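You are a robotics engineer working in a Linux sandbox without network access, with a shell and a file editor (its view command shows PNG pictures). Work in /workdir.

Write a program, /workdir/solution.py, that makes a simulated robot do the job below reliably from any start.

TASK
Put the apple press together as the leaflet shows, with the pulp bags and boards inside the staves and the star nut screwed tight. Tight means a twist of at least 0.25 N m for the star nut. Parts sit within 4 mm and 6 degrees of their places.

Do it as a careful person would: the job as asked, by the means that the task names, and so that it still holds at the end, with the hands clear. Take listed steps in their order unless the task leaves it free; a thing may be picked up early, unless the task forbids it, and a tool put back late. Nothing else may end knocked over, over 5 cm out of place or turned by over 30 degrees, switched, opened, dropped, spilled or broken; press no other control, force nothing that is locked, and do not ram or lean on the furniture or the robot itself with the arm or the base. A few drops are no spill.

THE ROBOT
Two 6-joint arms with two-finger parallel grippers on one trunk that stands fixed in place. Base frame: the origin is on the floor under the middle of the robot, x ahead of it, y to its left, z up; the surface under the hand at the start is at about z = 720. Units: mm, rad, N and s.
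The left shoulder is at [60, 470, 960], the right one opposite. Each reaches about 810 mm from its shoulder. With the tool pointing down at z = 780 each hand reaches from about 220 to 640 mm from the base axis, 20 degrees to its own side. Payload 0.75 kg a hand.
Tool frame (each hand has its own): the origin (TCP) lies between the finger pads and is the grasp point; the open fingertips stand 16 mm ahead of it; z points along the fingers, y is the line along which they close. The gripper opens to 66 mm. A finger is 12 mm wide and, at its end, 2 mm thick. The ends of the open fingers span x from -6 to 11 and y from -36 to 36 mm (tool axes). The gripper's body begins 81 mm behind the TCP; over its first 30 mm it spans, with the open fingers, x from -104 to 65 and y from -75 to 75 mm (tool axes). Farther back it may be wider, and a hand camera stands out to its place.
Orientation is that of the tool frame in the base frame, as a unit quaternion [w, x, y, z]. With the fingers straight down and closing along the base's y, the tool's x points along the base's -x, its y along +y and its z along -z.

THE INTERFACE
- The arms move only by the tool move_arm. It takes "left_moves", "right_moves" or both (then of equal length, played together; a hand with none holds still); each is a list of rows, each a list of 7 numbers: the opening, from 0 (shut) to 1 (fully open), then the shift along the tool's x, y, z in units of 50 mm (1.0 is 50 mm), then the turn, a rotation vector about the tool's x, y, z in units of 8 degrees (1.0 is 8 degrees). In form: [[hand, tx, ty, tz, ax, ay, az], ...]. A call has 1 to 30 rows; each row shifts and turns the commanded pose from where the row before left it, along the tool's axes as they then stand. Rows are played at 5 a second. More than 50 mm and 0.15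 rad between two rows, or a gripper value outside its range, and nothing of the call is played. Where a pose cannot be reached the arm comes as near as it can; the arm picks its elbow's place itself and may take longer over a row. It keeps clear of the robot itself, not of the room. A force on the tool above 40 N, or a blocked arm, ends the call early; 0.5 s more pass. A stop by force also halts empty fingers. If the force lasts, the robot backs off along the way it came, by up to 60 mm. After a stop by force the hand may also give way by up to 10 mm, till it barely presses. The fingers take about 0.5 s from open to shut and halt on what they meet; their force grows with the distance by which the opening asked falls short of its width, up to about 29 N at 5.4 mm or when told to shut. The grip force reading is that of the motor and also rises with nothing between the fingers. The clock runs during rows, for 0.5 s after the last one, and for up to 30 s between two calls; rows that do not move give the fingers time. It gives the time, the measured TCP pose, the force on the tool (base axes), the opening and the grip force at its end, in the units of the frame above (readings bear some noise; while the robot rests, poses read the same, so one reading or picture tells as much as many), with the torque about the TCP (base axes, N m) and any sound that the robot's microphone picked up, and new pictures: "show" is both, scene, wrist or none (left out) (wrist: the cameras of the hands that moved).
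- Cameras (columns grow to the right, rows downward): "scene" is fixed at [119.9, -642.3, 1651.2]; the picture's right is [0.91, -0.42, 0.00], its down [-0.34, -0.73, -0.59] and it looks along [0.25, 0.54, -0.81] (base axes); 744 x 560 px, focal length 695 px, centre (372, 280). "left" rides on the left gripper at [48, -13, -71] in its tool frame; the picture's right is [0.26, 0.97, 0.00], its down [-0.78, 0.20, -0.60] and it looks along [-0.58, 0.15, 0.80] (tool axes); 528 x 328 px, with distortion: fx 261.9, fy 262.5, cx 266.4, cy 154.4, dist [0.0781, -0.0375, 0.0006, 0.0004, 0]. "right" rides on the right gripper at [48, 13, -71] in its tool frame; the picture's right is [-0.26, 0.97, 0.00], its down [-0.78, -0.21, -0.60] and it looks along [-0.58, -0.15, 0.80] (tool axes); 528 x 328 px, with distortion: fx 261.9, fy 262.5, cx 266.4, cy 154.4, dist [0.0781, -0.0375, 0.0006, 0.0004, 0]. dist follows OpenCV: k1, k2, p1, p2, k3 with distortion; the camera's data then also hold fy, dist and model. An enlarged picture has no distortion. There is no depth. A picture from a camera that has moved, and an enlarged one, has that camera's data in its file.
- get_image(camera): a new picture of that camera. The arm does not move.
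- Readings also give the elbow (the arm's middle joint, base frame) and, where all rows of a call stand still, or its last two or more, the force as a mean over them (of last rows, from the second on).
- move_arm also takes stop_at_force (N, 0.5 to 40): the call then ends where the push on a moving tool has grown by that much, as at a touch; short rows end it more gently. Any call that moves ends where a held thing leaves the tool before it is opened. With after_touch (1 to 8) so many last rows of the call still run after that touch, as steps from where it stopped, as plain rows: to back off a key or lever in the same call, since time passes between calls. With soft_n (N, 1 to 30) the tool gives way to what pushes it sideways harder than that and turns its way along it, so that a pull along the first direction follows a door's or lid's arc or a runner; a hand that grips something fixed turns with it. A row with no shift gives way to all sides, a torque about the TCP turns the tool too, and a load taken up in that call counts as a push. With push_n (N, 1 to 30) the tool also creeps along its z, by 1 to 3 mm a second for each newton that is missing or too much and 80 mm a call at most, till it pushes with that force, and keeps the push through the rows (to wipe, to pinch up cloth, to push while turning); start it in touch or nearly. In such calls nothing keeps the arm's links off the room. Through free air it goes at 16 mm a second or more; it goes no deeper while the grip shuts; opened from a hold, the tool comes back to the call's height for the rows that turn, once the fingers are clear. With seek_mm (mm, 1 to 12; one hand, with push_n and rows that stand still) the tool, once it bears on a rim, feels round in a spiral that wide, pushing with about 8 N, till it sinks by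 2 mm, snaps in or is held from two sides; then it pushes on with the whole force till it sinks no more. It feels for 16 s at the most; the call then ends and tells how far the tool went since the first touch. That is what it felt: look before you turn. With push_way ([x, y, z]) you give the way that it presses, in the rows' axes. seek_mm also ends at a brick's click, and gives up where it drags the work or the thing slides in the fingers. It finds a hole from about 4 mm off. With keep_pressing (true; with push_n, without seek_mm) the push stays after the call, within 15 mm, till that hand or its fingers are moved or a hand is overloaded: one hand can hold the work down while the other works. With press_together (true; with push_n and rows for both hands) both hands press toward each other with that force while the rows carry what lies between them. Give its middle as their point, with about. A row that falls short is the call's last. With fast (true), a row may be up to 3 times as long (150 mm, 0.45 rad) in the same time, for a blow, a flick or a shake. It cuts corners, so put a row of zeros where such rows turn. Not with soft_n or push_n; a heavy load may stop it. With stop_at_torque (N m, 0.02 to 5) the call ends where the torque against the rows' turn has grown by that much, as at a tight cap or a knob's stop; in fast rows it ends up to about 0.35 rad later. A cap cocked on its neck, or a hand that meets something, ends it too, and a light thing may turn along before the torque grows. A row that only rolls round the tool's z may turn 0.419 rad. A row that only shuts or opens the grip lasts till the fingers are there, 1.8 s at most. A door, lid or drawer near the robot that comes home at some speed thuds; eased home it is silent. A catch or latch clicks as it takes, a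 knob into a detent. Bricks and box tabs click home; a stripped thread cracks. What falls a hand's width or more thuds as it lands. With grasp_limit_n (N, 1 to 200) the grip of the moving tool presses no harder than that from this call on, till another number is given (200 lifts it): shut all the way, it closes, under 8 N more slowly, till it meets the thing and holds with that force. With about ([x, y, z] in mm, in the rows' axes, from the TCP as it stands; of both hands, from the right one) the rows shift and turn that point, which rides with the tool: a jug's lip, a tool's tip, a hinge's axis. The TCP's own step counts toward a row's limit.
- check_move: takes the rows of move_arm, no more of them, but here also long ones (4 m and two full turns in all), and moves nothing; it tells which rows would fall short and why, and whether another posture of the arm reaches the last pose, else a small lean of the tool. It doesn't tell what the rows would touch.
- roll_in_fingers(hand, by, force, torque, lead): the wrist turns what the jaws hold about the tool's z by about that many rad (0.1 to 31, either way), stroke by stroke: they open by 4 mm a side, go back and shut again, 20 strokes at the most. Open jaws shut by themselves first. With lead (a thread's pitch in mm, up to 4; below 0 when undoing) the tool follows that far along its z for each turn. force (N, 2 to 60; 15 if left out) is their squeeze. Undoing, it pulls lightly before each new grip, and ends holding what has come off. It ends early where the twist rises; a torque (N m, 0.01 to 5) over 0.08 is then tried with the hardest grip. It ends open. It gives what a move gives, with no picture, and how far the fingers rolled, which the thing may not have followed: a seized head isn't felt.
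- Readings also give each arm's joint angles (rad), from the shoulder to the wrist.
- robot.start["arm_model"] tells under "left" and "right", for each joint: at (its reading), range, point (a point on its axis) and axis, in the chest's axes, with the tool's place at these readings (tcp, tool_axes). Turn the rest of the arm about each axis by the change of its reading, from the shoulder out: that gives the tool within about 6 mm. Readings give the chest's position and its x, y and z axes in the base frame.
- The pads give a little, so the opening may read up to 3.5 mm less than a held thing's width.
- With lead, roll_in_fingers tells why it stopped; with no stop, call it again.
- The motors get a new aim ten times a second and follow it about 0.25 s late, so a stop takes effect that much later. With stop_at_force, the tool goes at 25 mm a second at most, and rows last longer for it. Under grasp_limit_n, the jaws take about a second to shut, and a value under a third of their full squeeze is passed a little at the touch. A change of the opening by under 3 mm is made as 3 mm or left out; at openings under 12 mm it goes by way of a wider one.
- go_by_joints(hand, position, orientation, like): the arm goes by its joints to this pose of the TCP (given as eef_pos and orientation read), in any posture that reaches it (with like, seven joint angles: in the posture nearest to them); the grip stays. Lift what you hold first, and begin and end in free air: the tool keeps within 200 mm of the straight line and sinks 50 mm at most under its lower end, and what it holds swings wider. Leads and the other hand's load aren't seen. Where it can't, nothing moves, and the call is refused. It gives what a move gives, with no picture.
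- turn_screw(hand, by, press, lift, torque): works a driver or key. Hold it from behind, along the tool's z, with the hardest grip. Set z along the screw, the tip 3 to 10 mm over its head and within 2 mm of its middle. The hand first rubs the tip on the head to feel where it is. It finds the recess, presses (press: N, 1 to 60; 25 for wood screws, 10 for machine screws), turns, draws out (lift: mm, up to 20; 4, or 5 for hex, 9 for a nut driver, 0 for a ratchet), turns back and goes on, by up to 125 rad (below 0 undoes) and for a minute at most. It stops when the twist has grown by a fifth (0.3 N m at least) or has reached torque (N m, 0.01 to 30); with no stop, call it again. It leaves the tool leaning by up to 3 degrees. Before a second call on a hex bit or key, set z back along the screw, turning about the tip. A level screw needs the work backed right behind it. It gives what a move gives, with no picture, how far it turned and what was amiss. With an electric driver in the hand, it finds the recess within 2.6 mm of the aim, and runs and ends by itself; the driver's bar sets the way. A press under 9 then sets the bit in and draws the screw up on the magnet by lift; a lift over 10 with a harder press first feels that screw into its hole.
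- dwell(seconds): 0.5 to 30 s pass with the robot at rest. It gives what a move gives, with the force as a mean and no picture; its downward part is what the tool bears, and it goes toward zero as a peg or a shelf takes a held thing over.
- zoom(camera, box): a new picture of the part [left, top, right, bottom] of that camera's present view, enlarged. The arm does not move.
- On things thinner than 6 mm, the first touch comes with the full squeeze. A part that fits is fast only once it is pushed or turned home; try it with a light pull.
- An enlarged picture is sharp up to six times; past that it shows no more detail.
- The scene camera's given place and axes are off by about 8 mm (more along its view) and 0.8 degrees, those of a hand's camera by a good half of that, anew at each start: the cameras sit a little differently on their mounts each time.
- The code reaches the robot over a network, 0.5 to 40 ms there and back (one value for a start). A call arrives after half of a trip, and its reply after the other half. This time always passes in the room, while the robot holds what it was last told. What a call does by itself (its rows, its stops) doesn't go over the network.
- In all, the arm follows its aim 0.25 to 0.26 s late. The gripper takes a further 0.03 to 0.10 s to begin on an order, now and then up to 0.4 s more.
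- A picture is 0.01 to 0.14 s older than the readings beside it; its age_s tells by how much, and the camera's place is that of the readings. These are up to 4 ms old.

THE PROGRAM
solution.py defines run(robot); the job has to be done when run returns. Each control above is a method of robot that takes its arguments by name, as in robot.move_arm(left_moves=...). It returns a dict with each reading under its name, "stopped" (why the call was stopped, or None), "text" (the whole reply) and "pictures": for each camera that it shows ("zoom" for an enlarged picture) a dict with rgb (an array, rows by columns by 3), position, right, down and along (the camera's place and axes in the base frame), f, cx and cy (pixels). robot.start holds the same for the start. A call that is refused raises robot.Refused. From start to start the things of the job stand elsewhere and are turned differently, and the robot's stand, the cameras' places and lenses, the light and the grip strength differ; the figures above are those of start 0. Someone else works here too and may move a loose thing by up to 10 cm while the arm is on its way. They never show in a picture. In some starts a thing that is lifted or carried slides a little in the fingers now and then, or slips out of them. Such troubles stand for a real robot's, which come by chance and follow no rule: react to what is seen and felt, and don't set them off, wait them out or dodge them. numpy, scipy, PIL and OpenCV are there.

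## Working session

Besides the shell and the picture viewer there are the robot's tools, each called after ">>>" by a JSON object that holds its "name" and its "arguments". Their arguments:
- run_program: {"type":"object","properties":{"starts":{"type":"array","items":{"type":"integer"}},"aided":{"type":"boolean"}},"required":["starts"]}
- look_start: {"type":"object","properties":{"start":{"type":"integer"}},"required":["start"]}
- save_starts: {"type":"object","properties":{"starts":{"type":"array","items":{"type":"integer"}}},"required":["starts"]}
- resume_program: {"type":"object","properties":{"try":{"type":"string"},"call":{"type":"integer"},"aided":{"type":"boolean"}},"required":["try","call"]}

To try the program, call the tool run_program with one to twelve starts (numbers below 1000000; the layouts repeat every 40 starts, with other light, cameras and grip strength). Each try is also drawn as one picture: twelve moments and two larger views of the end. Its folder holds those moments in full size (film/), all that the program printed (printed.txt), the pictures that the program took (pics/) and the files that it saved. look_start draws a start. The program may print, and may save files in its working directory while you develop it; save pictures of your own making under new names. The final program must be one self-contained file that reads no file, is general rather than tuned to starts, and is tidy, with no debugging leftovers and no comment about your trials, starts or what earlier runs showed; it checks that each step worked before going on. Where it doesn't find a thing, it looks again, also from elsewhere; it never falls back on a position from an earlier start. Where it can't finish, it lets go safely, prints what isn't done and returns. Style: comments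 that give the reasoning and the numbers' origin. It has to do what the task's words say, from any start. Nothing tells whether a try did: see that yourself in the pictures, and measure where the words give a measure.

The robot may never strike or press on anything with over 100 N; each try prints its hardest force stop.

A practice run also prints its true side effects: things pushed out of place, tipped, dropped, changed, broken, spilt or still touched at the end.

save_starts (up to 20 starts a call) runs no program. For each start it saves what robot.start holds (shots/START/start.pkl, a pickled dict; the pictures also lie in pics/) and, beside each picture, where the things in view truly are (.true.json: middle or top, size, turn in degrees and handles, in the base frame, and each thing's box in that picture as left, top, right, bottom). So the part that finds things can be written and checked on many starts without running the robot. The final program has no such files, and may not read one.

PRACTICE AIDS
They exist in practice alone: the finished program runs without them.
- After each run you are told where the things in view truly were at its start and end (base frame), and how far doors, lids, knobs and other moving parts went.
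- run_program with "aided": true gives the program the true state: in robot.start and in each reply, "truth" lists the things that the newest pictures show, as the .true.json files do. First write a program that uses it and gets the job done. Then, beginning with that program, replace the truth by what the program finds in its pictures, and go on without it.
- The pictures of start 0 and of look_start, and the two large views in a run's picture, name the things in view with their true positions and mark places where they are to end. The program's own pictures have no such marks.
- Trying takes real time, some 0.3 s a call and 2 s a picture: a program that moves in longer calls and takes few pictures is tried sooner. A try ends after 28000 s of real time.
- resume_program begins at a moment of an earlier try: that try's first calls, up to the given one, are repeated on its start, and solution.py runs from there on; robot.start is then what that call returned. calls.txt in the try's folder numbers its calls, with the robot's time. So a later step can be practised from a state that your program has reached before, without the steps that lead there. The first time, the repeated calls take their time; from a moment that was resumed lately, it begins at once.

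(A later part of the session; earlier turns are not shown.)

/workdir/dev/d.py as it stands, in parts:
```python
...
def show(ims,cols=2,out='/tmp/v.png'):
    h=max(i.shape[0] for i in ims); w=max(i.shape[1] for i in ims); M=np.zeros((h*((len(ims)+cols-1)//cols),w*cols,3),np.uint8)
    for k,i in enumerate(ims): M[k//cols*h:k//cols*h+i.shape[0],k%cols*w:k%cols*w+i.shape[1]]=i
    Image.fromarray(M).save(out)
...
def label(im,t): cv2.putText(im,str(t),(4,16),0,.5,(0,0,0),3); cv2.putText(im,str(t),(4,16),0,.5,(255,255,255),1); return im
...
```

View /tmp/v.png

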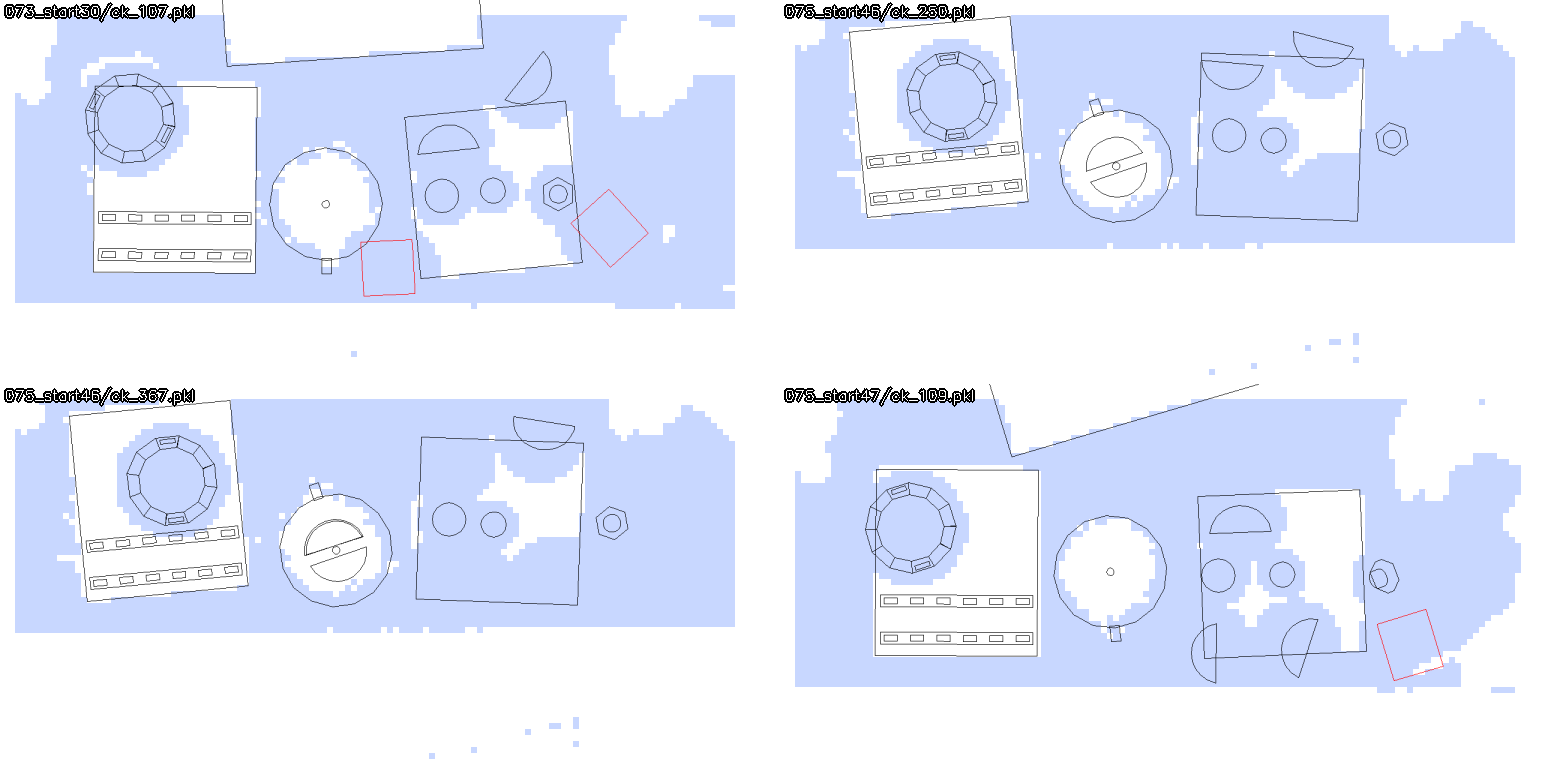

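```bash
cd /workdir && cat dev/lg.sh; dev/lg.sh 075_start46 245 372 | cut -c1-200 | head -120; cat dev/t_res.py; cat dev/h_job.py
```

```text
#!/bin/bash
# dev/lg.sh RUN FROM TO [all]
awk -v a=$2 -v b=$3 '$1+0>=a && $1+0<=b && $1 ~ /^[0-9]+$/' /workdir/runs/$1/log.txt | { if [ -z "$4" ]; then grep -vE "  fit|bring|sink|CHECKP"; else cat; fi; } | sed -E 's/ +/ /g; s/\[ /[/g; s/^ ([0-9]+) [0-9]+ /\1 /' | cut -c1-190
247 deliver True off [-0.83 2.58 -0.65] [0.26 0.03 -0.24]
250 FILLED bag0 misfit 2.1 mm 0.0 deg
250 order board6 board0
260 make True right board cost 0.23 w 25.56 end [643.18 -351.94 734.3 ] lean 12.45 axis [0.21 0.02 0.98] F [2.9 0.4 -4.7]
260 LOST board [643.18 -351.94 734.3 ] 
267 identify -0.56 board
267 examine False board at [643.18 -351.94 734.3 ] -> [643.66 -352.25 734.01] up [-0.06 0.19 0.98]
277 cover 5
277 candidates board 0.45 (715,-284) l2 | 0.43 (717,-279) l1 | 0.16 (724,-245) l2 | 0.14 (718,-301) l3
277 candidates board 0.45 (725,-286) l85 | 0.38 (730,-271) l83 | 0.30 (711,-242) l88 | 0.30 (707,-268) l83
277 candidates board 0.38 (718,-307) l91 | 0.35 (708,-266) l94 | 0.16 (710,-295) l90 | 0.09 (689,-268) l91
277 blobs board [array([713., -282., 728.]), array([693., -292., 798.]), array([663., -462., 918.])]
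283 identify 1.64 board
283 examine True board at [715.35 -283.86 730.22] -> [714.03 -283.44 735.23] up [-0.02 0.36 0.93]
283 FOUND board [714.03 -283.44 735.23] lean 21.32
294 make True right board cost 0.40 w 20.86 end [621.21 -217.65 736.92] lean 0.06 axis [-0. 0. 1.] F [5.5 1. -3.9]
294 LOST board [621.21 -217.65 736.92] 
301 identify 1.50 board
301 examine True board at [621.21 -217.65 736.92] -> [623.64 -208.95 736.83] up [-0.01 0. 1. ]
301 FOUND board [623.64 -208.95 736.83] lean 0.33
301 plan board6 right [623.64 -208.95 736.83] -> station [466.86 -117.28 729. ] cost 2.67 tilt 32 w 44.00 way [0. 0. 36.]
311 take True width 42.80 of 44.00
321 arrive True off [0.44 1.07 7.14] [0.3 -0.02 -0.16] grasp off 0.4 mm 1.8 deg
327 deliver True off [0.06 1.38 -0.27] [0.62 0.06 -0.34]
330 plan board6 left [482.69 -90.38 737. ] -> board6 [522.86 59.89 835.34] cost 2.86 tilt 48 w 42.35 way [23.71 8.04 26.96]
342 take True width 40.80 of 42.35
350 arrive False off [1.98 25.11 28.35] [-0.18 -0.65 -4.82] grasp off 3.3 mm 4.3 deg
350 deliver False off [1.98 25.11 28.35] [-0.18 -0.65 -4.82]
350 plan board6 left held -> board6 [522.88 59.78 835.28] cost 1.00 tilt 48 w 41.80 way [23.72 8.05 26.96]
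359 arrive True off [-0.36 1.12 5.23] [0.35 -0.16 0.04] grasp off 0.3 mm 0.2 deg
364 deliver True off [-1.5 0.12 -0.68] [0.07 0.05 -1. ]
367 FILLED board6 misfit 0.5 mm 0.8 deg
367 Traceback (most recent call last):
# resume: the checkpoint is chosen by matching the robot's readings
import glob
def pick(robot,pattern):
    for f in sorted(glob.glob(pattern),reverse=True):
        c=restore(f)
        if all(np.abs(a.reading-read_joints(robot.start,a.name)).max()<.01 for a in c.arms): log('restored',f); return adopt(c)
    c=adopt(restore(sorted(glob.glob(pattern))[-1])); log('readings differ')
    for a in c.arms: a.take(robot.start); a.anchor()
    return c
def run(robot):
    r=begin(robot); c=pick(robot,CK)
    try:
        for kind in dict.fromkeys(step[0].kind for step in STEPS[:UPTO]): c.put_in(kind)
    except Exception: log(traceback.format_exc()); print('FAILED',traceback.format_exc().splitlines()[-1])
    print('calls',r.n,'real',round(time.time()-T0),'cpu',round(time.process_time()),'seated',sum(t.seat is not None for t in c.things))
# ---- dev: logging of the job's steps
def _seatname(s): return '%s%d'%(s.kind.name,round(math.degrees(heading(s.local))/30)%12) if s else 'station'
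def rel(th,goal):
    d=difference(th.T,goal); R=goal[:3,:3]; return 'off',R.T@d[:3],np.degrees(R.T@d[3:])
logged(Planner,'order',lambda s,r,kind:[_seatname(x) for x in r])
logged(Planner,'plan',lambda s,r,seat,things,*a:(_seatname(seat),r.arm.name,('held' if r.source.thing.holder is r.arm else 'OFFERED') if r.source.thing.holder else centre(r.source.thing),'->',_seatname(r.target.seat),r.goal[:3,3],'cost',r.cost,'tilt %.0f'%(180-lean(r.grasp)),'w',float(r.width),'way',r.target.way[-1][:3,3] if r.target.way else 'MID-AIR'))
logged(Hands,'take',lambda s,r,t:(r,'width',float(t.arm.width),'of',float(t.width)))
logged(Hands,'arrive',lambda s,r,t:(r,*rel(t.arm.load,t.goal),'grasp off %.1f mm %.1f deg'%apart(inv(t.arm.load.local),t.grasp)))
logged(Hands,'enter',lambda s,r,arm,goal,m:(r,*rel(arm.load,goal),'F',vec(arm,'wrist_force')))
logged(Hands,'deliver',lambda s,r,t,*a:(r,*rel(t.source.thing,t.goal)))
logged(Hands,'sink',lambda s,r,arm,goal,h:(h,*rel(arm.load,goal),'F',vec(arm,'wrist_force')))
_br=Hands.bring
def _logbr(s,arm,T,on,pt,*a):
    m=lambda:T[:3,:3].T@(apply(arm.tool,pt)-apply(T,pt)); b=m(); n=ROB.n; r=_br(s,arm,T,on,pt,*a); log('bring (tool axes)',b,'->',m(),ROB.n-n); return r
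Hands.bring=_logbr
def truth_of(c,th):
    r=ROB.get_image(camera='scene'); tr=r.get('truth') or []; key=dict(bag='bag',board='board',stave='stave').get(th.kind.name,th.kind.name)
    T=[t for t in tr if key in t['name']]; pn=[t for t in tr if 'pan' in t['name']]
    if not T or not pn: return None
    P=shift(*pn[0]['centre'][:2],720)@turn(Z,rad(pn[0]['yaw']))@shift(0,11); near=apply(inv(c.pan.T),centre(th)); t=min(T,key=lambda t:np.linalg.norm(apply(inv(P),t['centre'])-near))
    d=apply(inv(P),t['centre'])-near
    return (d,t['yaw']-pn[0]['yaw'],t['tilt']) if np.linalg.norm(d)<25 else None
_fill=Job.fill
def _logfill(s,seat):
    _fill(s,seat); th=[t for t in s.things if t.seat is seat][0]
    log('FILLED',_seatname(seat),'misfit %.1f mm %.1f deg'%tuple(misfit(th,s.pan.T@seat.local)),*(['truth-belief',truth_of(s,th)] if ROB.truth else [])); checkpoint(s,_seatname(seat))
Job.fill=_logfill
_fa=Job.find_again
def _logfa(s,th): log('LOST',th.kind.name,centre(th),'held' if th.holder else ''); _fa(s,th); log('FOUND',th.kind.name,centre(th),'lean',lean(th.T))
Job.find_again=_logfa
def adopt(c):
    "an old checkpoint becomes a Job"
    c.__class__=Job
    if c.bare.shape!=TILES.shape[:2]: c.bare=np.pad(c.bare,[(2,4),(0,0)]); c.map_under([t for t in c.things if t.kind in GRASPS and t.kind is not STAVE])
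    for k,v in dict(later={},sighted={},tight=False,cameras=[c.scene]+[a.camera for a in c.arms]).items(): c.__dict__.setdefault(k,v)
    for t in c.things+[c.probe]: t.__dict__.setdefault('seat',None); t.__dict__.setdefault('carrier',t.__dict__.pop('holder',None))
    c.__dict__.setdefault('pushed',[]); c.__dict__.setdefault('turned',0.); c.__dict__.setdefault('friction',[.15])
    for a in c.arms: a.both=c.arms; a.__dict__.setdefault('gripped',0.); a.__dict__.setdefault('command',forward(a.sign,a.aim))
    for a in c.arms: c.sighted.setdefault(a.camera,np.eye(4))
    return c
_lg=Hands.let_go
def _loglg(s,arm,o):
    if not arm.load: log('let go of nothing, width',float(arm.width))
    _lg(s,arm,o)
Hands.let_go=_loglg
def sounds(arm): return [l for l in arm.reply['text'].splitlines() if 'sound' in l.lower() or 'hear' in l.lower()]
logged(Job,'follow_nut',lambda s,r,nut:(r,'yaw',math.degrees(heading(nut.T)),'lean',lean(nut.T),'pan',s.pan.T[:2,3],math.degrees(heading(s.pan.T))))
logged(Job,'screw',lambda s,r,nut:(r,))
_wi=Hands.wind
def _logwi(s,arm,T,n,a,*p,**k):
    try: _wi(s,arm,T,n,a,*p,**k)
    finally: log('wind %.0f got %.1f'%(math.degrees(a),math.degrees(heading(T@inv(arm.tool)))),'F',vec(arm,'wrist_force'),'T',vec(arm,'wrist_torque'),'w',float(arm.width),sounds(arm))
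Hands.wind=_logwi
_cg=Counted.__getattr__
def _cget(s,k):
    f=_cg(s,k)
    def g(**kw):
        r=f(**kw); x=[l for l in r.get('text','').splitlines() if 'sound' in l.lower() or 'heard' in l.lower()]
        if x: log('SOUND',x)
        return r
    return g
Counted.__getattr__=_cget
_ro=Cell.route
def _logro(s,arm,q0,q1,*a):
    g=[Placed(arm.with_load(q)).gap(Placed(s.other(arm).with_load(s.other(arm).q)),40) for q in(q0,q1)]
    if min(g)<25: log('CLOSE to other arm',arm.name,np.array(g))
    return _ro(s,arm,q0,q1,*a)
Cell.route=_logro
_sv=Survey.survey
def _logsv(s): _sv(s); describe(s); checkpoint(s,"surveyed")
Survey.survey=_logsv
logged(Shoves,'make',lambda s,r,sh:(r,sh.arm.name,sh.thing.kind.name,'cost',sh.cost,'w',float(sh.opening),'end',apply(sh.end,sh.thing.kind.mesh.middle),'lean',lean(sh.end),'axis',sh.end[:3,2],'F',vec(sh.arm,'wrist_force')))
_ex=Arm.expect
def _logex(s,T,mm):
    d=apart(s.tool,T)[0]
    if d>.55*mm: log('EXPECT',s.name,float(d),'of',mm)
    _ex(s,T,mm)
Arm.expect=_logex
```

```bash
cd /workdir && dev/lg.sh 075_start46 250 268 all; ls runs/075_start46/ | head -40; ls runs/075_start46/pics | sed -n 1,400p | awk -F_ '$1>=250 && $1<=285' | tr '\n' ' '; sed -n 250,270p runs/075_start46/calls.txt | cut -c1-200
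```

```text
250 fit 111 bag lr like 0.58 score 0.75 col 0.70 n 201 surp 1.6 moved [-0.22 0.47 0.48] [0.09 0.47 0.25]
250 FILLED bag0 misfit 2.1 mm 0.0 deg
250 CHECKPOINT bag0
250 order board6 board0
256 fit 112 board sr like 0.73 score 0.82 col 0.95 n 169 surp 2.0 moved [-0.9 0.16 -1.48] [0.94 1.53 0.02]
257 bring (tool axes) [-0.02 0.93 -0.25] -> [-0.02 0.93 -0.25] 0
260 make True right board cost 0.23 w 25.56 end [643.18 -351.94 734.3 ] lean 12.45 axis [0.21 0.02 0.98] F [2.9 0.4 -4.7]
260 LOST board [643.18 -351.94 734.3 ] 
267 fit 113 board rrr like 0.00 score 0.07 col 0.02 n 288 surp 0.5 moved [0.63 0.09 -0.03] [0.61 -0.69 1.21]
267 fit 114 board rrr like 0.00 score 0.07 col 0.02 n 287 surp 0.4 moved [0.24 0.34 0.07] [0.04 -0.21 0.03]
267 identify -0.56 board
267 examine False board at [643.18 -351.94 734.3 ] -> [643.66 -352.25 734.01] up [-0.06 0.19 0.98]
calls.txt
ck_105.pkl
ck_172.pkl
ck_250.pkl
ck_367.pkl
dbg
film
film.png
log.txt
pics
printed.txt
solution.py
250_zoom.json 250_zoom.png 251_zoom.json 251_zoom.png 257_zoom.json 257_zoom.png 260_zoom.json 260_zoom.png 261_zoom.json 261_zoom.png 263_zoom.json 263_zoom.png 264_zoom.json 264_zoom.png 266_zoom.json 266_zoom.png 267_zoom.json 267_zoom.png 269_zoom.json 269_zoom.png 270_zoom.json 270_zoom.png 271_zoom.json 271_zoom.png 277_zoom.json 277_zoom.png 278_zoom.json 278_zoom.png 282_zoom.json 282_zoom.png 283_zoom.json 283_zoom.png 284_zoom.json 284_zoom.png 250 368.2 s zoom
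251 373.2 s move_arm
252 374.2 s move_arm
253 374.9 s go_by_joints
254 380.0 s move_arm
255 380.1 s zoom
256 380.1 s zoom
257 381.6 s move_arm
258 383.1 s move_arm
259 387.6 s move_arm
260 390.1 s move_arm
261 392.3 s move_arm
262 393.2 s move_arm
263 393.2 s zoom
264 396.0 s move_arm
265 396.0 s zoom
266 397.8 s move_arm
267 397.8 s zoom
268 399.8 s move_arm
269 399.8 s zoom
270 401.9 s move_arm
```

```bash
cd /workdir && cat src/p50_arm.py
```

```text
# -------------------------------------------------------------------- arms

COUNT = 2 * math.pi / 4096      # the joints' readings come in these steps
# How far the links may truly stand from the readings: for good (rad), by their weight (rad per N m),
# changing as the arm moves (rad), and all together (mm).  These make up the "some millimetres and
# 2 to 6 degrees" of the robot's description.
OFFSET_DOUBT = np.radians([1.2, 1.0, 1.0, 3.0, 2.2, 3.0])
SAG_DOUBT = np.radians([0, 0.03, 0.04, 0.35, 0.25, 0])
PLAY_DOUBT = np.array([0.7, 0.8, 0.9, 1.5, 1.5, 1.5]) * 1e-3
BASE_DOUBT = np.array([3.5, 3.5, 3.0])
# How far a joint stops short of its command (rad), measured by moving each way in free air: friction,
# the friction that comes with the load (per N m), and the give under the load (per N m).
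FRICTION = np.array([2.0, 4.0, 8.0, 4.0, 4.0, 2.0]) * 1e-3
LOAD_FRICTION = np.array([0, 1.25, 0, 0, 0, 0]) * 1e-3
DROOP = np.array([0, 2.5, 1.8, 9.0, 9.0, 0]) * 1e-3
ROW_MM, ROW_RAD = 50.0, rad(8)      # the units of a row


class Interrupted(Exception):
    """A move of this arm was ended early by the robot."""

    def __init__(self, arm, why):
        super().__init__(why)
        self.arm = arm


def read_joints(reply, name):
    return np.round(np.delete(reply[name + "_joint angles"], 2) / COUNT) * COUNT


def eased(length):
    """Fractions of a way of `length` full rows, one for each row, starting and ending slowly."""
    n = 1
    while True:
        k = np.arange(n)
        steps = np.minimum(1, np.minimum((k + 1) / 2.5, (n - k) / 3.5))
        if steps.sum() >= length:
            return np.cumsum(steps) / steps.sum()
        n += 1


class Arm:
    """One arm: where it truly is, and how to bring it to a true pose in spite of its soft joints."""

    def __init__(self, robot, belief, name, both):
        self.robot, self.belief, self.name, self.both = robot, belief, name, both
        self.sign = 1 if name == "right" else -1
        self.errors = np.zeros(27)          # offset, sag, play and rounding of each joint; shift of the whole arm
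        self.doubt = np.r_[OFFSET_DOUBT, SAG_DOUBT, PLAY_DOUBT, [0.3 * COUNT] * 6, BASE_DOUBT]
        self.block = belief.join(self, self.doubt)
        self.reading = self.aim = self.goal = read_joints(robot.start, name)
        self.command = forward(self.sign, self.aim)
        self.width, self.opening = robot.start[name + "_width"], FULL_OPENING
        self.reply, self.cached = robot.start, None
        self.load, self.gripped = None, 0.0     # what it holds, and the opening read on taking that
        self.way = np.zeros(6)              # -1 to 1: which way each joint last went
        self.trim = np.zeros((2, 6))        # what the lag was lately seen to be beyond the above, each way
        self.camera = Camera(belief, name, robot.start["pictures"][name], self)

    # Where it is.

    def correct(self, d):
        self.errors = self.errors + d
        self.cached = None

    def bend(self, q):
        """True joint angles less their readings, near the posture q."""
        offset, sag, play = self.errors[:18].reshape(3, 6)
        return offset + sag * weight_torques(self.sign, q) + play

    def frames_at(self, q):
        return [shift(*self.errors[24:]) @ F for F in link_frames(self.sign, q)]

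    def tool_at(self, q):
        return shift(*self.errors[24:]) @ forward(self.sign, q)

    def joints_for(self, T):
        return inverse(self.sign, shift(*-self.errors[24:]) @ T)

    def state(self):
        if self.cached is None:
            q = self.reading + self.bend(self.reading) + self.errors[18:24]
            self.cached = q, self.tool_at(q)
        return self.cached

    @property
    def q(self):
        return self.state()[0]

    @property
    def tool(self):
        return self.state()[1]

    T = tool        # as the carrier of a thing

    def twist(self):
        """How the tool's motion about the base origin depends on the errors."""
        J = joint_twists(self.sign, self.q)
        A = np.zeros((6, len(self.belief.P)))
        A[:, self.block] = np.hstack([J, J * weight_torques(self.sign, self.reading), J, J, np.eye(6, 3)])
        return A

    def arrive(self, reading):
        """Take new joint readings; what was learnt of play and rounding fades with the way gone."""
        travel = np.abs(reading - self.reading)
        keep = np.r_[np.ones(12), np.exp(-(travel + 0.1 * travel.sum()) / 0.5), [travel.sum() < 1e-9] * 6, 1, 1, 1]
        self.belief.fade(self.block, keep, self.doubt)
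        self.errors = self.errors * keep
        self.reading, self.cached = reading, None

    def solids(self, q=None, opening=None):
        return arm_solids(self.frames_at(self.q if q is None else q), self.width if opening is None else opening)

    def with_load(self, q):
        """The solids of the arm in the posture q, and of what it holds."""
        return self.solids(q) + (self.load.solids(self.tool_at(q) @ self.load.local) if self.load else [])

    # How it is moved.

    def lag(self, q, way):
        load = weight_torques(self.sign, q)
        usual = way * (FRICTION + LOAD_FRICTION * np.abs(load)) - DROOP * load
        return usual + self.trim[0] * (1 - way) / 2 + self.trim[1] * (1 + way) / 2

    def take(self, reply):
        """Both arms are read from each reply, as one that is left at rest creeps by some millimetres."""
        self.reply = reply
        for arm in self.both:
            arm.width = reply[arm.name + "_width"]
            arm.arrive(read_joints(reply, arm.name))

    def anchor(self):
        """Rows count from the commanded pose, which no reading tells; go_by_joints sets it outright."""
        self.way = np.zeros(6)
        self.trim -= self.trim.mean(0)      # what both ways share is the command's drift, which ends here
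        self.aim = self.reading + self.lag(self.reading, self.way)
        T = self.command = forward(self.sign, self.aim)
        x, y, z, w = Rotation.from_matrix(T[:3, :3]).as_quat().tolist()
        self.take(self.robot.go_by_joints(hand=self.name, position=T[:3, 3].tolist(), orientation=[w, x, y, z],
                                          like=np.insert(self.aim, 2, 0).tolist()))
        self.goal = self.reading

    def rows_to(self, aim):
        """Rows that take the command to these joint angles.  They count to three decimals only."""
        mm, deg = apart(self.command, forward(self.sign, aim))
        if mm > 48 or deg > 8.3:
            return self.rows_to((self.aim + aim) / 2) + self.rows_to(aim)
        step = inv(self.command) @ forward(self.sign, aim)
        row = np.round(np.r_[step[:3, 3] / ROW_MM, rotvec(step) / ROW_RAD], 3)
        self.aim, self.command = aim, moved(self.command, row * np.repeat([ROW_MM, ROW_RAD], 3))
        return [[self.opening / FULL_OPENING] + row.tolist()]

    def rows_through(self, path):
        """Rows for true joint angles, one set a row; each command leads by the joint's expected lag."""
        rows = []
        for q in path:
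            goal = q - self.bend(q)
            self.way = np.clip(self.way + (goal - self.goal) / 1e-3, -1, 1)
            self.goal = goal
            rows += self.rows_to(goal + self.lag(goal, self.way))
        return rows

    def send(self, rows, **options):
        for k in range(0, len(rows), 30):
            self.take(self.robot.move_arm(**{self.name + "_moves": rows[k:k + 30]}, **options))
            if self.reply["stopped"]:
                why = self.reply["stopped"]
                self.anchor()
                raise Interrupted(self, why)

    def follow(self, path, gain=0.5, **options):
        """Go through true joint angles.  That share (`gain`) of the lag left over is allowed for from then on."""
        gone = np.ptp([self.goal + self.bend(self.goal)] + list(path), axis=0) > 4e-3
        self.send(self.rows_through(path), **options)
        miss = np.clip(self.goal - self.reading, -0.012, 0.012) * gone
        for side, way in zip(self.trim, (-1, 1)):
            side += gain * miss * np.where(self.way * way > 0, 1, 0.3)

    def expect(self, T, mm):
        """Friction leaves the tool 7 mm off its place at most.  Much more means that something has kept it back."""
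        if apart(self.tool, T)[0] > mm:
            self.anchor()
            raise Interrupted(self, f"the {self.name} hand falls short of its place")

    def leg(self, q0, q1, speed=1.0):
        """Joint angles, a row apart, straight from q0 to q1."""
        frames = forward(self.sign, np.linspace(q0, q1, 7))
        steps = np.array([apart(a, b) for a, b in zip(frames, frames[1:])]).max(0) * 6
        length = max(steps[0] / 44, steps[1] / 7.8, np.abs(q1 - q0).max() / 0.16)
        return list(q0 + eased(length / speed)[:, None] * (q1 - q0))

    def through(self, postures):
        return [q for a, b in zip(postures, postures[1:]) for q in self.leg(a, b, 0.8 if self.load else 1.0)]

    def line(self, A, B, speed=1.0):
        """Joint angles, a row apart, that take the tool straight from pose A to pose B."""
        mm, deg = apart(A, B)
        d = difference(B, A)
        return list(self.joints_for(np.array([nudged(A, d * s) for s in eased(max(mm / 44, deg / 7.8) / speed)])))

    def glide(self, *poses, speed=0.5, **options):
        """Take the tool straight through these poses."""
        poses = [self.tool_at(self.goal + self.bend(self.goal))] + list(poses)
        self.follow([q for A, B in zip(poses, poses[1:]) for q in self.line(A, B, speed)], **options)

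    def home_in(self, T, onward):
        """Come to pose T once more, every joint from the side that leads on to the pose `onward`.

        A joint that turns back stands still for a while and then slips, so all first draw back together.
        """
        q = self.joints_for(T)
        ahead = self.joints_for(onward) - q
        back = np.where(ahead < 0, 1, -1) * np.maximum(np.abs(ahead) * 8 / apart(T, onward)[0], 5e-3)
        self.follow([q + share * back for share in (1, 1, 0.55, 0.2, 0, 0)])

    def nudge(self, *shifts, **options):
        """Shift the command by each of these from where it is now (base axes).  In touch, its lead is a push."""
        T = forward(self.sign, self.aim)
        self.send([row for s in shifts for row in self.rows_to(inverse(self.sign, pose(s) @ T))], **options)
        self.goal = self.reading

    @property
    def lead(self):
        """How far (mm) the command lies below the one that would hold the tool where it is in free air."""
        free = self.reading + self.lag(self.reading, self.way)
        return forward(self.sign, free)[2, 3] - forward(self.sign, self.aim)[2, 3]

    def set_opening(self, mm):
        self.opening = min(mm, FULL_OPENING)
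        self.send(self.rows_to(self.aim))

    def pinch(self, width):
        """Shut the fingers.  Returns whether they hold something that wide (they give, so it reads a little less)."""
        self.opening = 0
        self.send(self.rows_to(self.aim) * 3)
        return -5 < self.width - width < 3

    @property
    def torque(self):
        """N m about the vertical against a clockwise turn of the tool, with the joints' friction."""
        return self.reply[self.name + "_wrist_torque"][2]

    @property
    def dropped(self):
        return self.load is not None and self.width < self.gripped - 5
```

```bash
cd /workdir && ls runs/075_start46/dbg | grep -E "^(0*11[0-9]|0*12[0-3])" ; python - <<'E'
exec(open('/workdir/dev/d.py').read())
fs=['257_zoom','260_zoom','261_zoom','282_zoom','283_zoom','284_zoom']
import os
ims=[label(cv2.resize(np.array(Image.open(f'/workdir/runs/075_start46/pics/{f}.png').convert('RGB')),(500,380)),f) for f in fs]
show(ims,3)
E
```

```text
0111_077_bag_r.jpg
0111_077_bag_s.jpg
0120_078_pan_l.jpg
0120_078_pan_s.jpg
```

View /tmp/v.png

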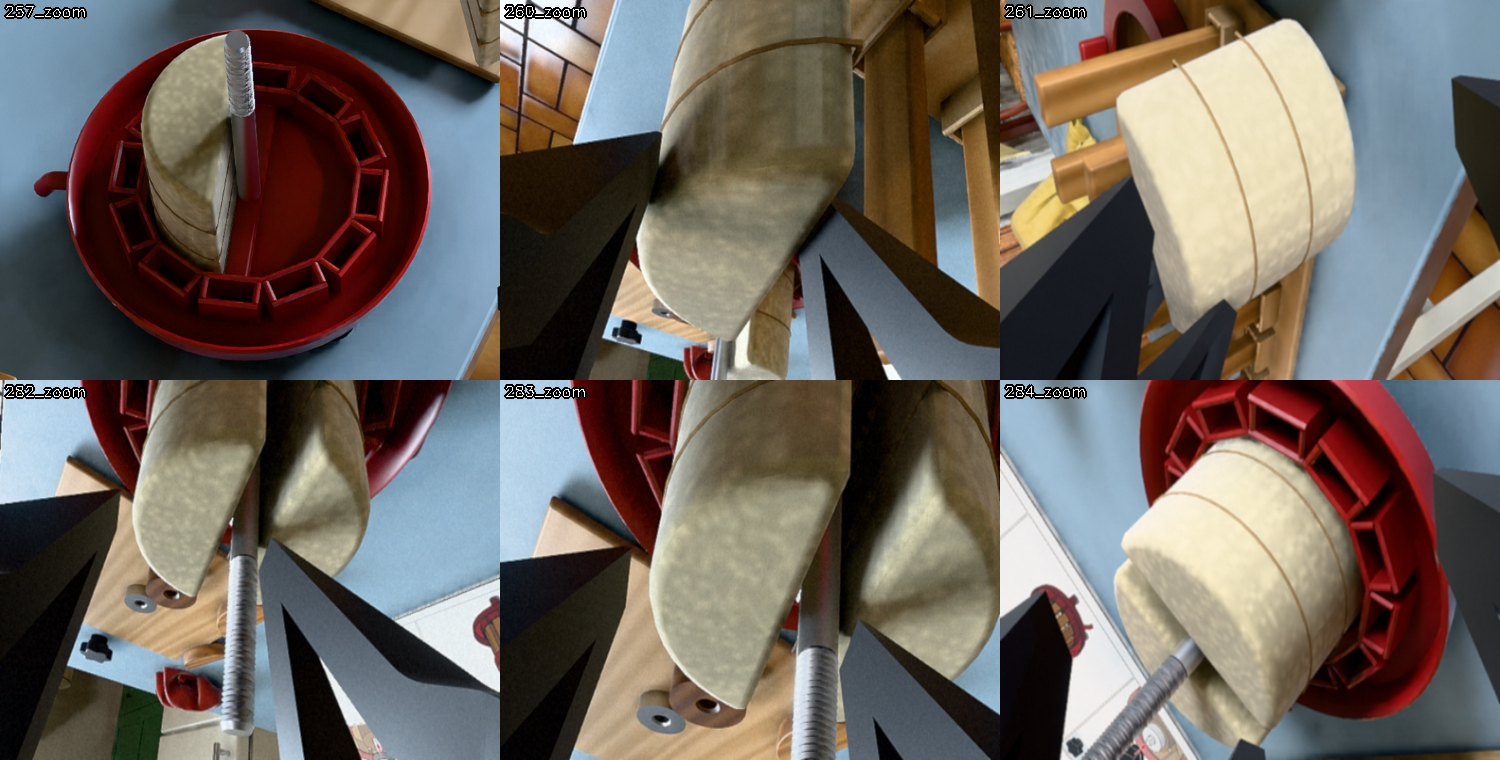

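```bash
cd /workdir && grep -n "def level_under" -A22 src/p72_survey.py; grep -n "def on_board" -A10 src/p72_survey.py src/p60_cell.py; grep -n "def follow_nut" -B1 -A6 src/p90_job.py; grep -n "likeness" src/p45_pictures.py; grep -n "LIKE_ENOUGH\s*=\|SURE" src/p*.py | head; cat dev/sub.py
```

```text
471:    def level_under(self, kind, place, rest, overhang=0):
472-        """The height at which a thing would lie firmly there, on the bare table or a work board, or else None."""
473-        points = apply(rest, kind.mesh.points)
474-        shadow = np.mgrid[-1:1:7j, -1:1:7j].reshape(2, -1).T * (np.abs(points).max(0)[:2] + 6)
475-        shadow, feet = apply(place, ring(shadow * (1 - overhang), 0)), apply(place, points[points[:, 2] < 1])
476-        if not self.uncluttered(shadow).all():
477-            return None
478-        if not self.on_board(shadow).any():
479-            return TABLE
480-        # It may stick out over a board's edge, as long as it is borne well past its middle in every direction.
481-        spans = (feet - feet.mean(0))[:, :2] @ circle(1, 12).T
482-        borne = spans[self.on_board(feet, 4)].max(0, initial=0) > 0.4 * spans.max(0)
483-        return BOARD_TOP if borne.all() else None
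484-
485-    def survey(self):
486-        self.find_pan()
487-        self.calibrate()
488-        self.find_leaflet()
489-        missing = parts = [Thing(self.belief, kind, np.eye(4), spread(1, 1))
490-                           for kind in (HOOP, BAG, BAG, BLOCK, NUT, WASHER, BOARD, BOARD)]
491-        # The parts are laid out within an arm's length of the pan; failing that, the whole table is searched.
492-        near = around(self.pan.middle, 220, 200, 480, 440)
493-        for region, least in ((near, SURE), (WORK_AREA, SURE), (WORK_AREA, UNSURE)):
src/p72_survey.py:322:    def on_board(self, points, inset=0):
src/p72_survey.py-323-        """Which of these points lie over one of the work boards, by at least so many mm."""
src/p72_survey.py-324-        over = np.zeros(len(points), bool)
src/p72_survey.py-325-        for board in self.all_of(MAT) + self.all_of(TRAY):
src/p72_survey.py-326-            corners, at = board.kind.solids[0].corners[:, :2], apply(inv(board.T), points)[:, :2]
src/p72_survey.py-327-            over |= ((at > corners.min(0) + inset) & (at < corners.max(0) - inset)).all(1)
src/p72_survey.py-328-        return over
src/p72_survey.py-329-
src/p72_survey.py-330-    def find_lugs(self, hoop, fit):
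src/p72_survey.py-331-        """The band fits equally well at any turn and outweighs the lugs, so they are sought by themselves."""
src/p72_survey.py-332-        lugs, turns = Mesh(*LUGS), np.radians(np.arange(-90, 90, 2.0))
189-
190:    def follow_nut(self, nut):
191-        """See how far round and down the nut is.  Returns its height over the washer."""
192-        if not self.look(nut, [spread((0.5, 0.5, 1), (0.3, 0.3, 4)), spread(3, (2, 2, 15))]):
193-            raise Lost(nut)
194-        return nut.T[2, 3] - TABLE - NUT_DOWN
195-
196-    def spin(self, arm, nut, tool, stroke):
290:    def likeness(self):
src/p72_survey.py:12:LIKE_ENOUGH = 0.33      # close up, parts come to a likeness of 0.45 to 0.8, and grain and shadows to under 0.25
src/p72_survey.py:13:SURE = 1.06             # in two views at once, likeness and share of edges add up to over 1.1 for parts, else under 1
src/p72_survey.py:14:UNSURE = 0.8            # will do when nothing better turns up anywhere
src/p72_survey.py:236:                if len(pictures) < 2 or self.ground(thing, pictures) < SURE:
src/p72_survey.py:257:    def examine(self, thing, T, least=SURE):
src/p72_survey.py:366:    def track_down(self, thing, pictures, region, least=SURE):
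src/p72_survey.py:493:        for region, least in ((near, SURE), (WORK_AREA, SURE), (WORK_AREA, UNSURE)):
src/p90_job.py:92:        for region, least in ((near, SURE), (WORK_AREA, SURE), (near, UNSURE)):
def _p(f): return '/workdir/'+f if '/' in f else '/workdir/src/'+f+'.py'
def sub(f,a,b):
    f=_p(f); s=open(f).read(); assert s.count(a)==1,(f,s.count(a),a); open(f,'w').write(s.replace(a,b))
def cut(f,a,z,b=''):
    "replace from the start of text a up to (not including) text z"
    f=_p(f); s=open(f).read(); i=s.index(a); j=s.index(z,i) if z else len(s); open(f,'w').write(s[:i]+b+s[j:])
```

```bash
cd /workdir && cat src/p60_cell.py; dev/lg.sh 075_start43 0 5000 all | grep -n -B12 -A25 "LOST nut" | cut -c1-170 | head -90
```

```text
# ------------------------------------------------------------ the work cell

class Stuck(Exception):
    """A step could not be done; the text says which."""


TABLE_TOP = Solid(box(-400, 1400, -1200, 1200, TABLE - 100, TABLE))
STAND = Solid(box(-400, 172, -620, 620, 0, 838))            # what the arms are bolted to, and the robot's own margin
# Till the things are found, all the room that they and the leaflet could fill is kept out of.
UNEXPLORED = [Solid(box(200, 1400, -800, 800, TABLE, TABLE + SPINDLE_TOP + 15)),
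              Solid(box(580, 1400, -500, 500, TABLE, TABLE + 330))]
# Loose things may be moved unseen, and there is clutter.  None of it is higher than this.
HEADROOM = TABLE + 110
HOME = np.array([0.0, -0.65, 2.1, 0.0, 1.45, 0.0])           # drawn in over the stand, out of the other arm's way


def reachable(q, margin=0.0):
    return ((q > Q_LOW + margin) & (q < Q_HIGH - margin)).all(-1)


def effort(q0, q1):
    """About the seconds that a move between two postures takes."""
    return (np.abs(q1 - q0) * [2.5, 2.5, 2.0, 1.3, 1.3, 1.3]).max(-1)


class Cell:
    """The robot and what it believes to be around it: looking, and moving without touching anything."""

    def __init__(self, robot):
        self.robot, self.belief, self.arms = robot, Belief(), []
        self.arms += [Arm(robot, self.belief, name, self.arms) for name in ("left", "right")]
        self.scene = Camera(self.belief, "scene", robot.start["pictures"]["scene"])
        self.cameras = [self.scene] + [arm.camera for arm in self.arms]
        self.things, self.unexplored = [], UNEXPLORED
        self.random = np.random.default_rng(0)

    def other(self, arm):
        return self.arms[arm is self.arms[0]]

    def add(self, kind, T, doubt):
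        self.things.append(Thing(self.belief, kind, T, doubt))
        return self.things[-1]

    def all_of(self, kind):
        return [t for t in self.things if t.kind is kind]

    # Moving.

    def obstacles(self, arm, but=()):
        """All that this arm and its load must not touch; with no arm, all that is not the robot's or in its hands."""
        pairs = [(s, np.eye(4)) for s in [TABLE_TOP, STAND] + self.unexplored]
        pairs += [s for thing in self.things if thing not in but and thing.holder is None for s in thing.solids()]
        return Placed(pairs + (self.other(arm).with_load(self.other(arm).q) if arm else []))

    def route(self, arm, q0, q1, margin=18.0):
        """Postures that lead from q0 to q1 by straight, free legs: the quickest of some detours, or None."""
        obstacles = self.obstacles(arm)
        ends = [Placed(arm.with_load(q)) for q in (q0, q1)]
        gaps = [end.gap(obstacles, margin) for end in ends]

        def free(a, b):
            n = int(effort(a, b) / 0.07) + 1
            for k in sorted(range(1, n + 1), key=lambda k: -(k & -k)):       # coarse to fine
                q = a + (b - a) * k / n
                solids = Placed(arm.with_load(q))
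                # Where an end lies low, or closer to something than the margin, the way may too, near that end.
                height = min(end.low[:, 2].min() - 8 + 0.7 * np.linalg.norm((solids.low - end.low)[0, :2])
                             for end in ends)
                need = min([margin] + [g - 1.5 + 25 * effort(q, end) for g, end in zip(gaps, (q0, q1))])
                if solids.low[:, 2].min() < min(height, HEADROOM) or solids.gap(obstacles, margin) < need:
                    return False
            return True

        def exits(q):
            """The hand raised, or drawn back along its fingers."""
            T = arm.tool_at(q)
            out = arm.joints_for(np.array([S for h in (50, 110) for S in (shift(z=h) @ T, T @ shift(z=-h))]))
            return [e for e in out if reachable(e) and effort(e, q) < 1.5] + [q + h * lift for h in (0.1, 0.25, 0.5)]

        def toll(way):
            """A load is carried low, so that it would not fall far."""
            height = arm.tool_at(np.array(way))[:, 2, 3].max() if arm.load else 0
            return sum(effort(a, b) + 0.5 for a, b in zip(way, way[1:])) + height / 60

        lift = np.array([0, -1, 0, 0, 0, 0])
        pairs = [(a, b) for a in exits(q0) for b in exits(q1)]
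        ways = [[]] + [[(q0 + q1) / 2 + h * lift] for h in (0.1, 0.2, 0.35, 0.5)] + [[a, b] for a, b in pairs]
        for k in range(300):
            a, b = pairs[k % len(pairs)]
            size = self.random.uniform(0.3, 1.3) * np.array([0.3, 0.25, 0.3, 0.4, 0.4, 0.4])
            via = a + (b - a) * self.random.uniform() + size * (self.random.normal(size=6) + 0.8 * lift)
            ways.append([[via], [via, b], [a, via], [a, via, b]][k % 4])
        ways = [[q0] + way + [q1] for way in ways if all(reachable(q) for q in way)]
        for way in sorted(ways, key=toll):
            if all(free(a, b) for a, b in zip(way, way[1:])):
                return way
        return None

    def go(self, arm, q):
        """Go to a posture; the other arm draws back first if it is in the way."""
        way, other = self.route(arm, arm.q, q), self.other(arm)
        if way is None and other.load is None and effort(other.q, HOME) > 0.2:
            other.follow(other.through(self.route(other, other.q, HOME) or []))
            way = self.route(arm, arm.q, q)
        way = way or self.route(arm, arm.q, q, 8.0)
        if way is None:
            raise Stuck(f"the {arm.name} arm finds no free way")
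        arm.follow(arm.through(way))
        if effort(arm.q, q) > 0.2:      # the robot has kept the arm off itself, and further rows would count from there
            arm.anchor()

    # Looking.

    def robot_solids(self):
        solids = self.arms[0].solids() + self.arms[1].solids() + [(STAND, np.eye(4))]
        return solids + [(LIMBS[0], a.frames_at(a.q)[0]) for a in self.arms]

    def bodies(self, but=()):
        return [(t.kind.mesh, t.T) for t in self.things if t not in but and t.kind is not MAT]

    def picture(self, camera, points=None, border=12.0):
        """A new picture, enlarged (six times at most) to these points and `border` mm round them."""
        low, high = np.zeros(2), camera.size.astype(float)
        if points is not None:
            seen = apply(inv(camera.T), points)
            seen = seen[seen[:, 2] > 20]
            if len(seen):
                uv = seen[:, :2] / seen[:, 2:] * camera.f + camera.centre
                pad = border * camera.f / np.median(seen[:, 2])
                low, high = np.clip(uv.min(0) - pad, 0, high), np.clip(uv.max(0) + pad, 0, high)
        size = camera.size * np.clip(((high - low) / camera.size).max(), 1 / 6, 1)
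        corner = np.clip((low + high - size) / 2, 0, camera.size - size)
        reply = self.robot.zoom(camera=camera.name, box=np.round(np.r_[corner, corner + size]).astype(int).tolist())
        return Picture(camera, reply["pictures"]["zoom"], self.robot_solids())

    def look_from(self, arm, q):
        """Go to a viewpoint, and get the fingers out of the picture."""
        self.go(arm, q)
        if arm.width < 50 and not arm.load:
            arm.set_opening(FULL_OPENING)

    def fit(self, thing, pictures):
        return Fit(thing, pictures, self.bodies(but=[thing]))

    def in_sight(self, T, camera, points, bodies):
        """The share of the points that this camera would see from pose T."""
        view = inv(T)
        seen = apply(view, points)
        uv = seen[:, :2] / np.maximum(seen[:, 2:], 1) * camera.f + camera.centre
        inside = (seen[:, 2] > 40) & ((uv > 12) & (uv < camera.size - 12)).all(1)
        return np.mean(inside & ~hidden(seen, [(body, view @ at) for body, at in bodies]))

    def viewpoint(self, arm, points, distance, elevation=(35, 88), cost=None, share=0.8, but=(), avoid=None,
                  screens=None):
        """A free posture whose camera sees the points from within these distances (mm) and elevations (deg)."""
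        n, camera = 1500, arm.camera
        azimuth, up = self.random.uniform(-math.pi, math.pi, n), np.radians(self.random.uniform(*elevation, n))
        along = -np.c_[np.cos(up) * np.cos(azimuth), np.cos(up) * np.sin(azimuth), np.sin(up)]
        right = np.cross(along, self.random.normal(size=(n, 3)))
        right /= np.linalg.norm(right, axis=1, keepdims=True)
        T = np.tile(np.eye(4), (n, 1, 1))
        T[:, :3, :3] = np.stack([right, np.cross(along, right), along], 2)
        T[:, :3, 3] = np.mean(points, 0) - along * self.random.uniform(*distance, (n, 1))
        # The fingers stand in the picture's lower part, so the points are put above its middle.
        T = T @ turn(X, rad(-6 if arm.width > 50 else -21))
        q = arm.joints_for(T @ inv(camera.mount))
        T, q = T[reachable(q, 0.1)], q[reachable(q, 0.1)]
        costs = effort(arm.q, q) + (cost(T, q) if cost else 0)
        obstacles = self.obstacles(arm)
        bodies = self.bodies(but) + (screens or self.other(arm).solids()) + [(STAND, np.eye(4))]
        for k in np.argsort(costs)[:150]:
            solids = Placed(arm.with_load(q[k]))
            if (solids.low[:, 2].min() > HEADROOM and solids.gap(obstacles, 25) >= 25
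                    and (avoid is None or solids.gap(avoid, 45) >= 45)
                    and self.in_sight(T[k], camera, points, bodies + solids.pairs[:2]) >= share):
                return q[k]
        return None
519-768 FILLED nut0 misfit 0.4 mm 0.1 deg
520-768 CHECKPOINT nut0
521-775 fit 249 nut slr like 0.54 score 0.74 col 0.34 n 399 surp 2.4 moved [0.05 -0.39 0.29] [0.17 0.17 -0.09]
522-777 bring (tool axes) [1.43 1.19 0.69] -> [-0.6 0.26 0.04] 1
523-778 bring (tool axes) [0.32 -1.07 0.85] -> [0.32 -1.07 0.85] 0
524-781 fit 250 nut slr like 0.28 score 0.72 col 0.11 n 314 surp 2.4 moved [0.2 -0.11 -0.81] [0.01 -0.1 0.18]
525-781 fit 251 nut slr like 0.28 score 0.73 col 0.11 n 314 surp 2.2 moved [0.25 -0.22 -0.95] [-0.1 -0.07 0.12]
526-781 follow_nut 7.33 yaw -32.96 lean 0.16 pan [478.25 25.29] -93.90
527-783 wind 60 got 60.0 F [-12.2 11.3 0.6] T [-0.13 -0.21 0.05] w 49.10 []
528-785 wind -60 got -59.7 F [-6.3 7.9 -1.3] T [-0.15 -0.07 -0.04] w 66.00 []
529-788 fit 252 nut slr like 0.28 score 0.72 col 0.11 n 304 surp 1.8 moved [0.17 -0.22 0.27] [0.12 -0.14 0.12]
530-788 fit 253 nut slr like 0.28 score 0.72 col 0.10 n 305 surp 1.6 moved [0.24 -0.38 0.27] [0.13 -0.18 0.1 ]
531:788 LOST nut [478.89 24.72 912.49] 
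532-794 fit 254 nut lll like 0.70 score 0.81 col 0.39 n 398 surp 1.3 moved [-0.43 -0.64 0.32] [0.09 0.63 -0.35]
533-794 fit 255 nut lll like 0.08 score 0.35 col 0.27 n 392 surp 2.1 moved [1.49 -0.08 -1.6 ] [-3.49 0.88 -0.42]
534-794 fit 256 nut lll like 0.43 score 0.57 col 0.42 n 506 surp 3.5 moved [4.69 -5.7 -5.62] [0.21 0.2 -3.24]
535-794 fit 257 nut lll like 0.70 score 0.81 col 0.39 n 399 surp 1.4 moved [-0.4 -0.6 0.33] [0.25 0.53 2.74]
536-794 fit 258 nut lll like 0.70 score 0.81 col 0.39 n 399 surp 1.4 moved [-0.41 -0.63 0.31] [0.21 0.57 -3.26]
537-794 fit 259 nut lll like 0.35 score 0.55 col 0.42 n 511 surp 3.0 moved [-0.5 -4.25 3.57] [13.12 -3.63 1.99]
538-794 fit 260 nut lll like 0.07 score 0.38 col 0.20 n 330 surp 1.8 moved [-1.5 -1.12 -0.55] [-0.87 5.58 1.21]
539-794 fit 261 nut lll like 0.68 score 0.81 col 0.39 n 395 surp 3.9 moved [-0.38 -0.65 9.6 ] [0.13 0.48 -9.22]
540-794 fit 262 nut lll like 0.44 score 0.57 col 0.43 n 508 surp 1.5 moved [-0.02 -1. -0.91] [0.2 0.21 -3.25]
541-794 fit 263 nut lll like 0.44 score 0.57 col 0.43 n 508 surp 1.5 moved [0.01 -0.99 -0.98] [0.09 0.17 2.71]
542-794 fit 264 nut lll like 0.16 score 0.45 col 0.52 n 332 surp 2.0 moved [2.14 -1.34 -3.34] [0.84 2.02 4.87]
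543-794 fit 265 nut lll like 0.43 score 0.57 col 0.43 n 507 surp 2.5 moved [-0.12 -1.02 3.73] [0.05 0.03 -9.22]
544-794 fit 266 nut lll like 0.44 score 0.57 col 0.43 n 507 surp 1.5 moved [-0.01 -1.01 -0.96] [0.18 0.07 2.73]
545-794 fit 267 nut lll like 0.65 score 0.80 col 0.38 n 397 surp 3.5 moved [-3.44 1.59 4.39] [9.58 12.31 -4.7 ]
546-794 fit 268 nut lll like 0.69 score 0.81 col 0.39 n 399 surp 1.3 moved [-0.03 -0. 0.04] [0.05 0. 0.02]
547-794 identify 1.51 nut
548-794 examine True nut at [478.89 24.72 912.49] -> [478.59 24.05 912.87] up [0.01 0. 1. ]
549-794 FOUND nut [478.59 24.05 912.87] lean 0.61
550-800 fit 269 nut slr like 0.40 score 0.74 col 0.22 n 403 surp 2.6 moved [0.25 0.27 0.11] [0.21 -0.67 0.28]
551-800 fit 270 nut slr like 0.39 score 0.74 col 0.22 n 403 surp 2.6 moved [0.23 0.27 0.12] [0.22 -0.67 0.28]
552-802 bring (tool axes) [1.66 0.58 0.6 ] -> [-0.23 0.8 -0.65] 1
553-803 bring (tool axes) [0.11 0.12 0.69] -> [0.11 0.12 0.69] 0
554-806 fit 271 nut slr like 0.24 score 0.73 col 0.07 n 306 surp 2.8 moved [-0.08 0.1 -0.1 ] [0.07 0.38 0.16]
555-806 fit 272 nut slr like 0.24 score 0.73 col 0.08 n 307 surp 2.2 moved [-0.37 0.28 -0.09] [-0.06 1.19 0.03]
556:806 LOST nut [478.68 24.27 912.98] 
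557-812 fit 273 nut lll like 0.44 score 0.79 col 0.20 n 413 surp 1.4 moved [-0.39 -0.94 -0.39] [-0.39 0.45 -0.39]
558-812 fit 274 nut lll like 0.08 score 0.39 col 0.22 n 337 surp 2.7 moved [-1.15 -0.51 -0.88] [-1.48 -1.47 1.3 ]
559-812 fit 275 nut lll like 0.07 score 0.36 col 0.25 n 351 surp 1.7 moved [-3.23 -0.52 0.54] [-2.55 -3.88 2.67]
560-812 fit 276 nut lll like 0.05 score 0.36 col 0.23 n 377 surp 2.1 moved [-2.61 2.84 0.29] [8.53 -2.99 1.03]
561-812 fit 277 nut lll like 0.08 score 0.39 col 0.27 n 381 surp 2.4 moved [-2.66 -0.86 0.93] [-7.3 4.65 -0.98]
562-812 fit 278 nut lll like 0.11 score 0.37 col 0.29 n 317 surp 2.3 moved [0.62 -1.52 -3.33] [-9.86 -0.71 -5.55]
563-812 fit 279 nut lll like 0.05 score 0.36 col 0.25 n 370 surp 1.7 moved [-1.44 1.32 -1.52] [3.43 2.64 -2.5 ]
564-812 fit 280 nut lll like 0.09 score 0.42 col 0.25 n 296 surp 3.4 moved [-3.21 -2.24 -2.64] [2.23 4.16 -2.17]
565-812 fit 281 nut lll like 0.09 score 0.39 col 0.20 n 302 surp 2.2 moved [-3.04 -2.53 -1.08] [-1.69 -1.5 0.34]
566-812 fit 282 nut lll like 0.08 score 0.40 col 0.21 n 295 surp 2.0 moved [-1.83 -0.84 1.2 ] [-6.24 5.7 1.31]
567-812 fit 283 nut lll like 0.09 score 0.39 col 0.20 n 320 surp 2.4 moved [0.35 0.22 -1.9 ] [-6. -4.68 3.87]
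568-812 fit 284 nut lll like 0.12 score 0.40 col 0.33 n 442 surp 3.2 moved [-1.87 -6.6 1.16] [-4.5 9.1 1.39]
569-812 fit 285 nut lll like 0.20 score 0.59 col 0.19 n 411 surp 5.8 moved [3.32 -12.77 1.17] [-0.21 1.24 17.78]
570-812 fit 286 nut lll like 0.06 score 0.35 col 0.22 n 330 surp 2.1 moved [-1.8 -2.5 -0.4] [-1.68 -1.26 -2.98]
571-812 fit 287 nut lll like 0.44 score 0.79 col 0.20 n 413 surp 1.4 moved [-0.01 -0.12 -0.06] [-0.03 -0.01 -0.01]
572-812 identify 1.22 nut
573-812 examine True nut at [478.68 24.27 912.98] -> [478.38 23.32 912.52] up [-0.01 -0. 1. ]
574-812 FOUND nut [478.38 23.32 912.52] lean 0.31
575-818 fit 288 nut slr like 0.45 score 0.75 col 0.26 n 405 surp 3.1 moved [0.72 0.81 0.8 ] [0.03 0.03 0.36]
576-818 fit 289 nut slr like 0.45 score 0.75 col 0.27 n 405 surp 3.1 moved [0.77 0.89 0.85] [0.04 0.03 0.38]
577-820 bring (tool axes) [2.22 -0.45 1.25] -> [0.18 -0.06 1.5 ] 1
578-821 bring (tool axes) [0.21 1.87 -0.07] -> [0.21 1.87 -0.07] 0
579-824 fit 290 nut slr like 0.32 score 0.73 col 0.15 n 326 surp 2.6 moved [-0.31 0.6 0.17] [0.05 -0.12 0.08]
580-824 fit 291 nut slr like 0.32 score 0.72 col 0.15 n 327 surp 2.1 moved [-0.4 0.96 0.28] [0.13 -0.24 0.17]
581-824 follow_nut 7.99 yaw -32.92 lean 0.26 pan [478.24 25.27] -93.90
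```

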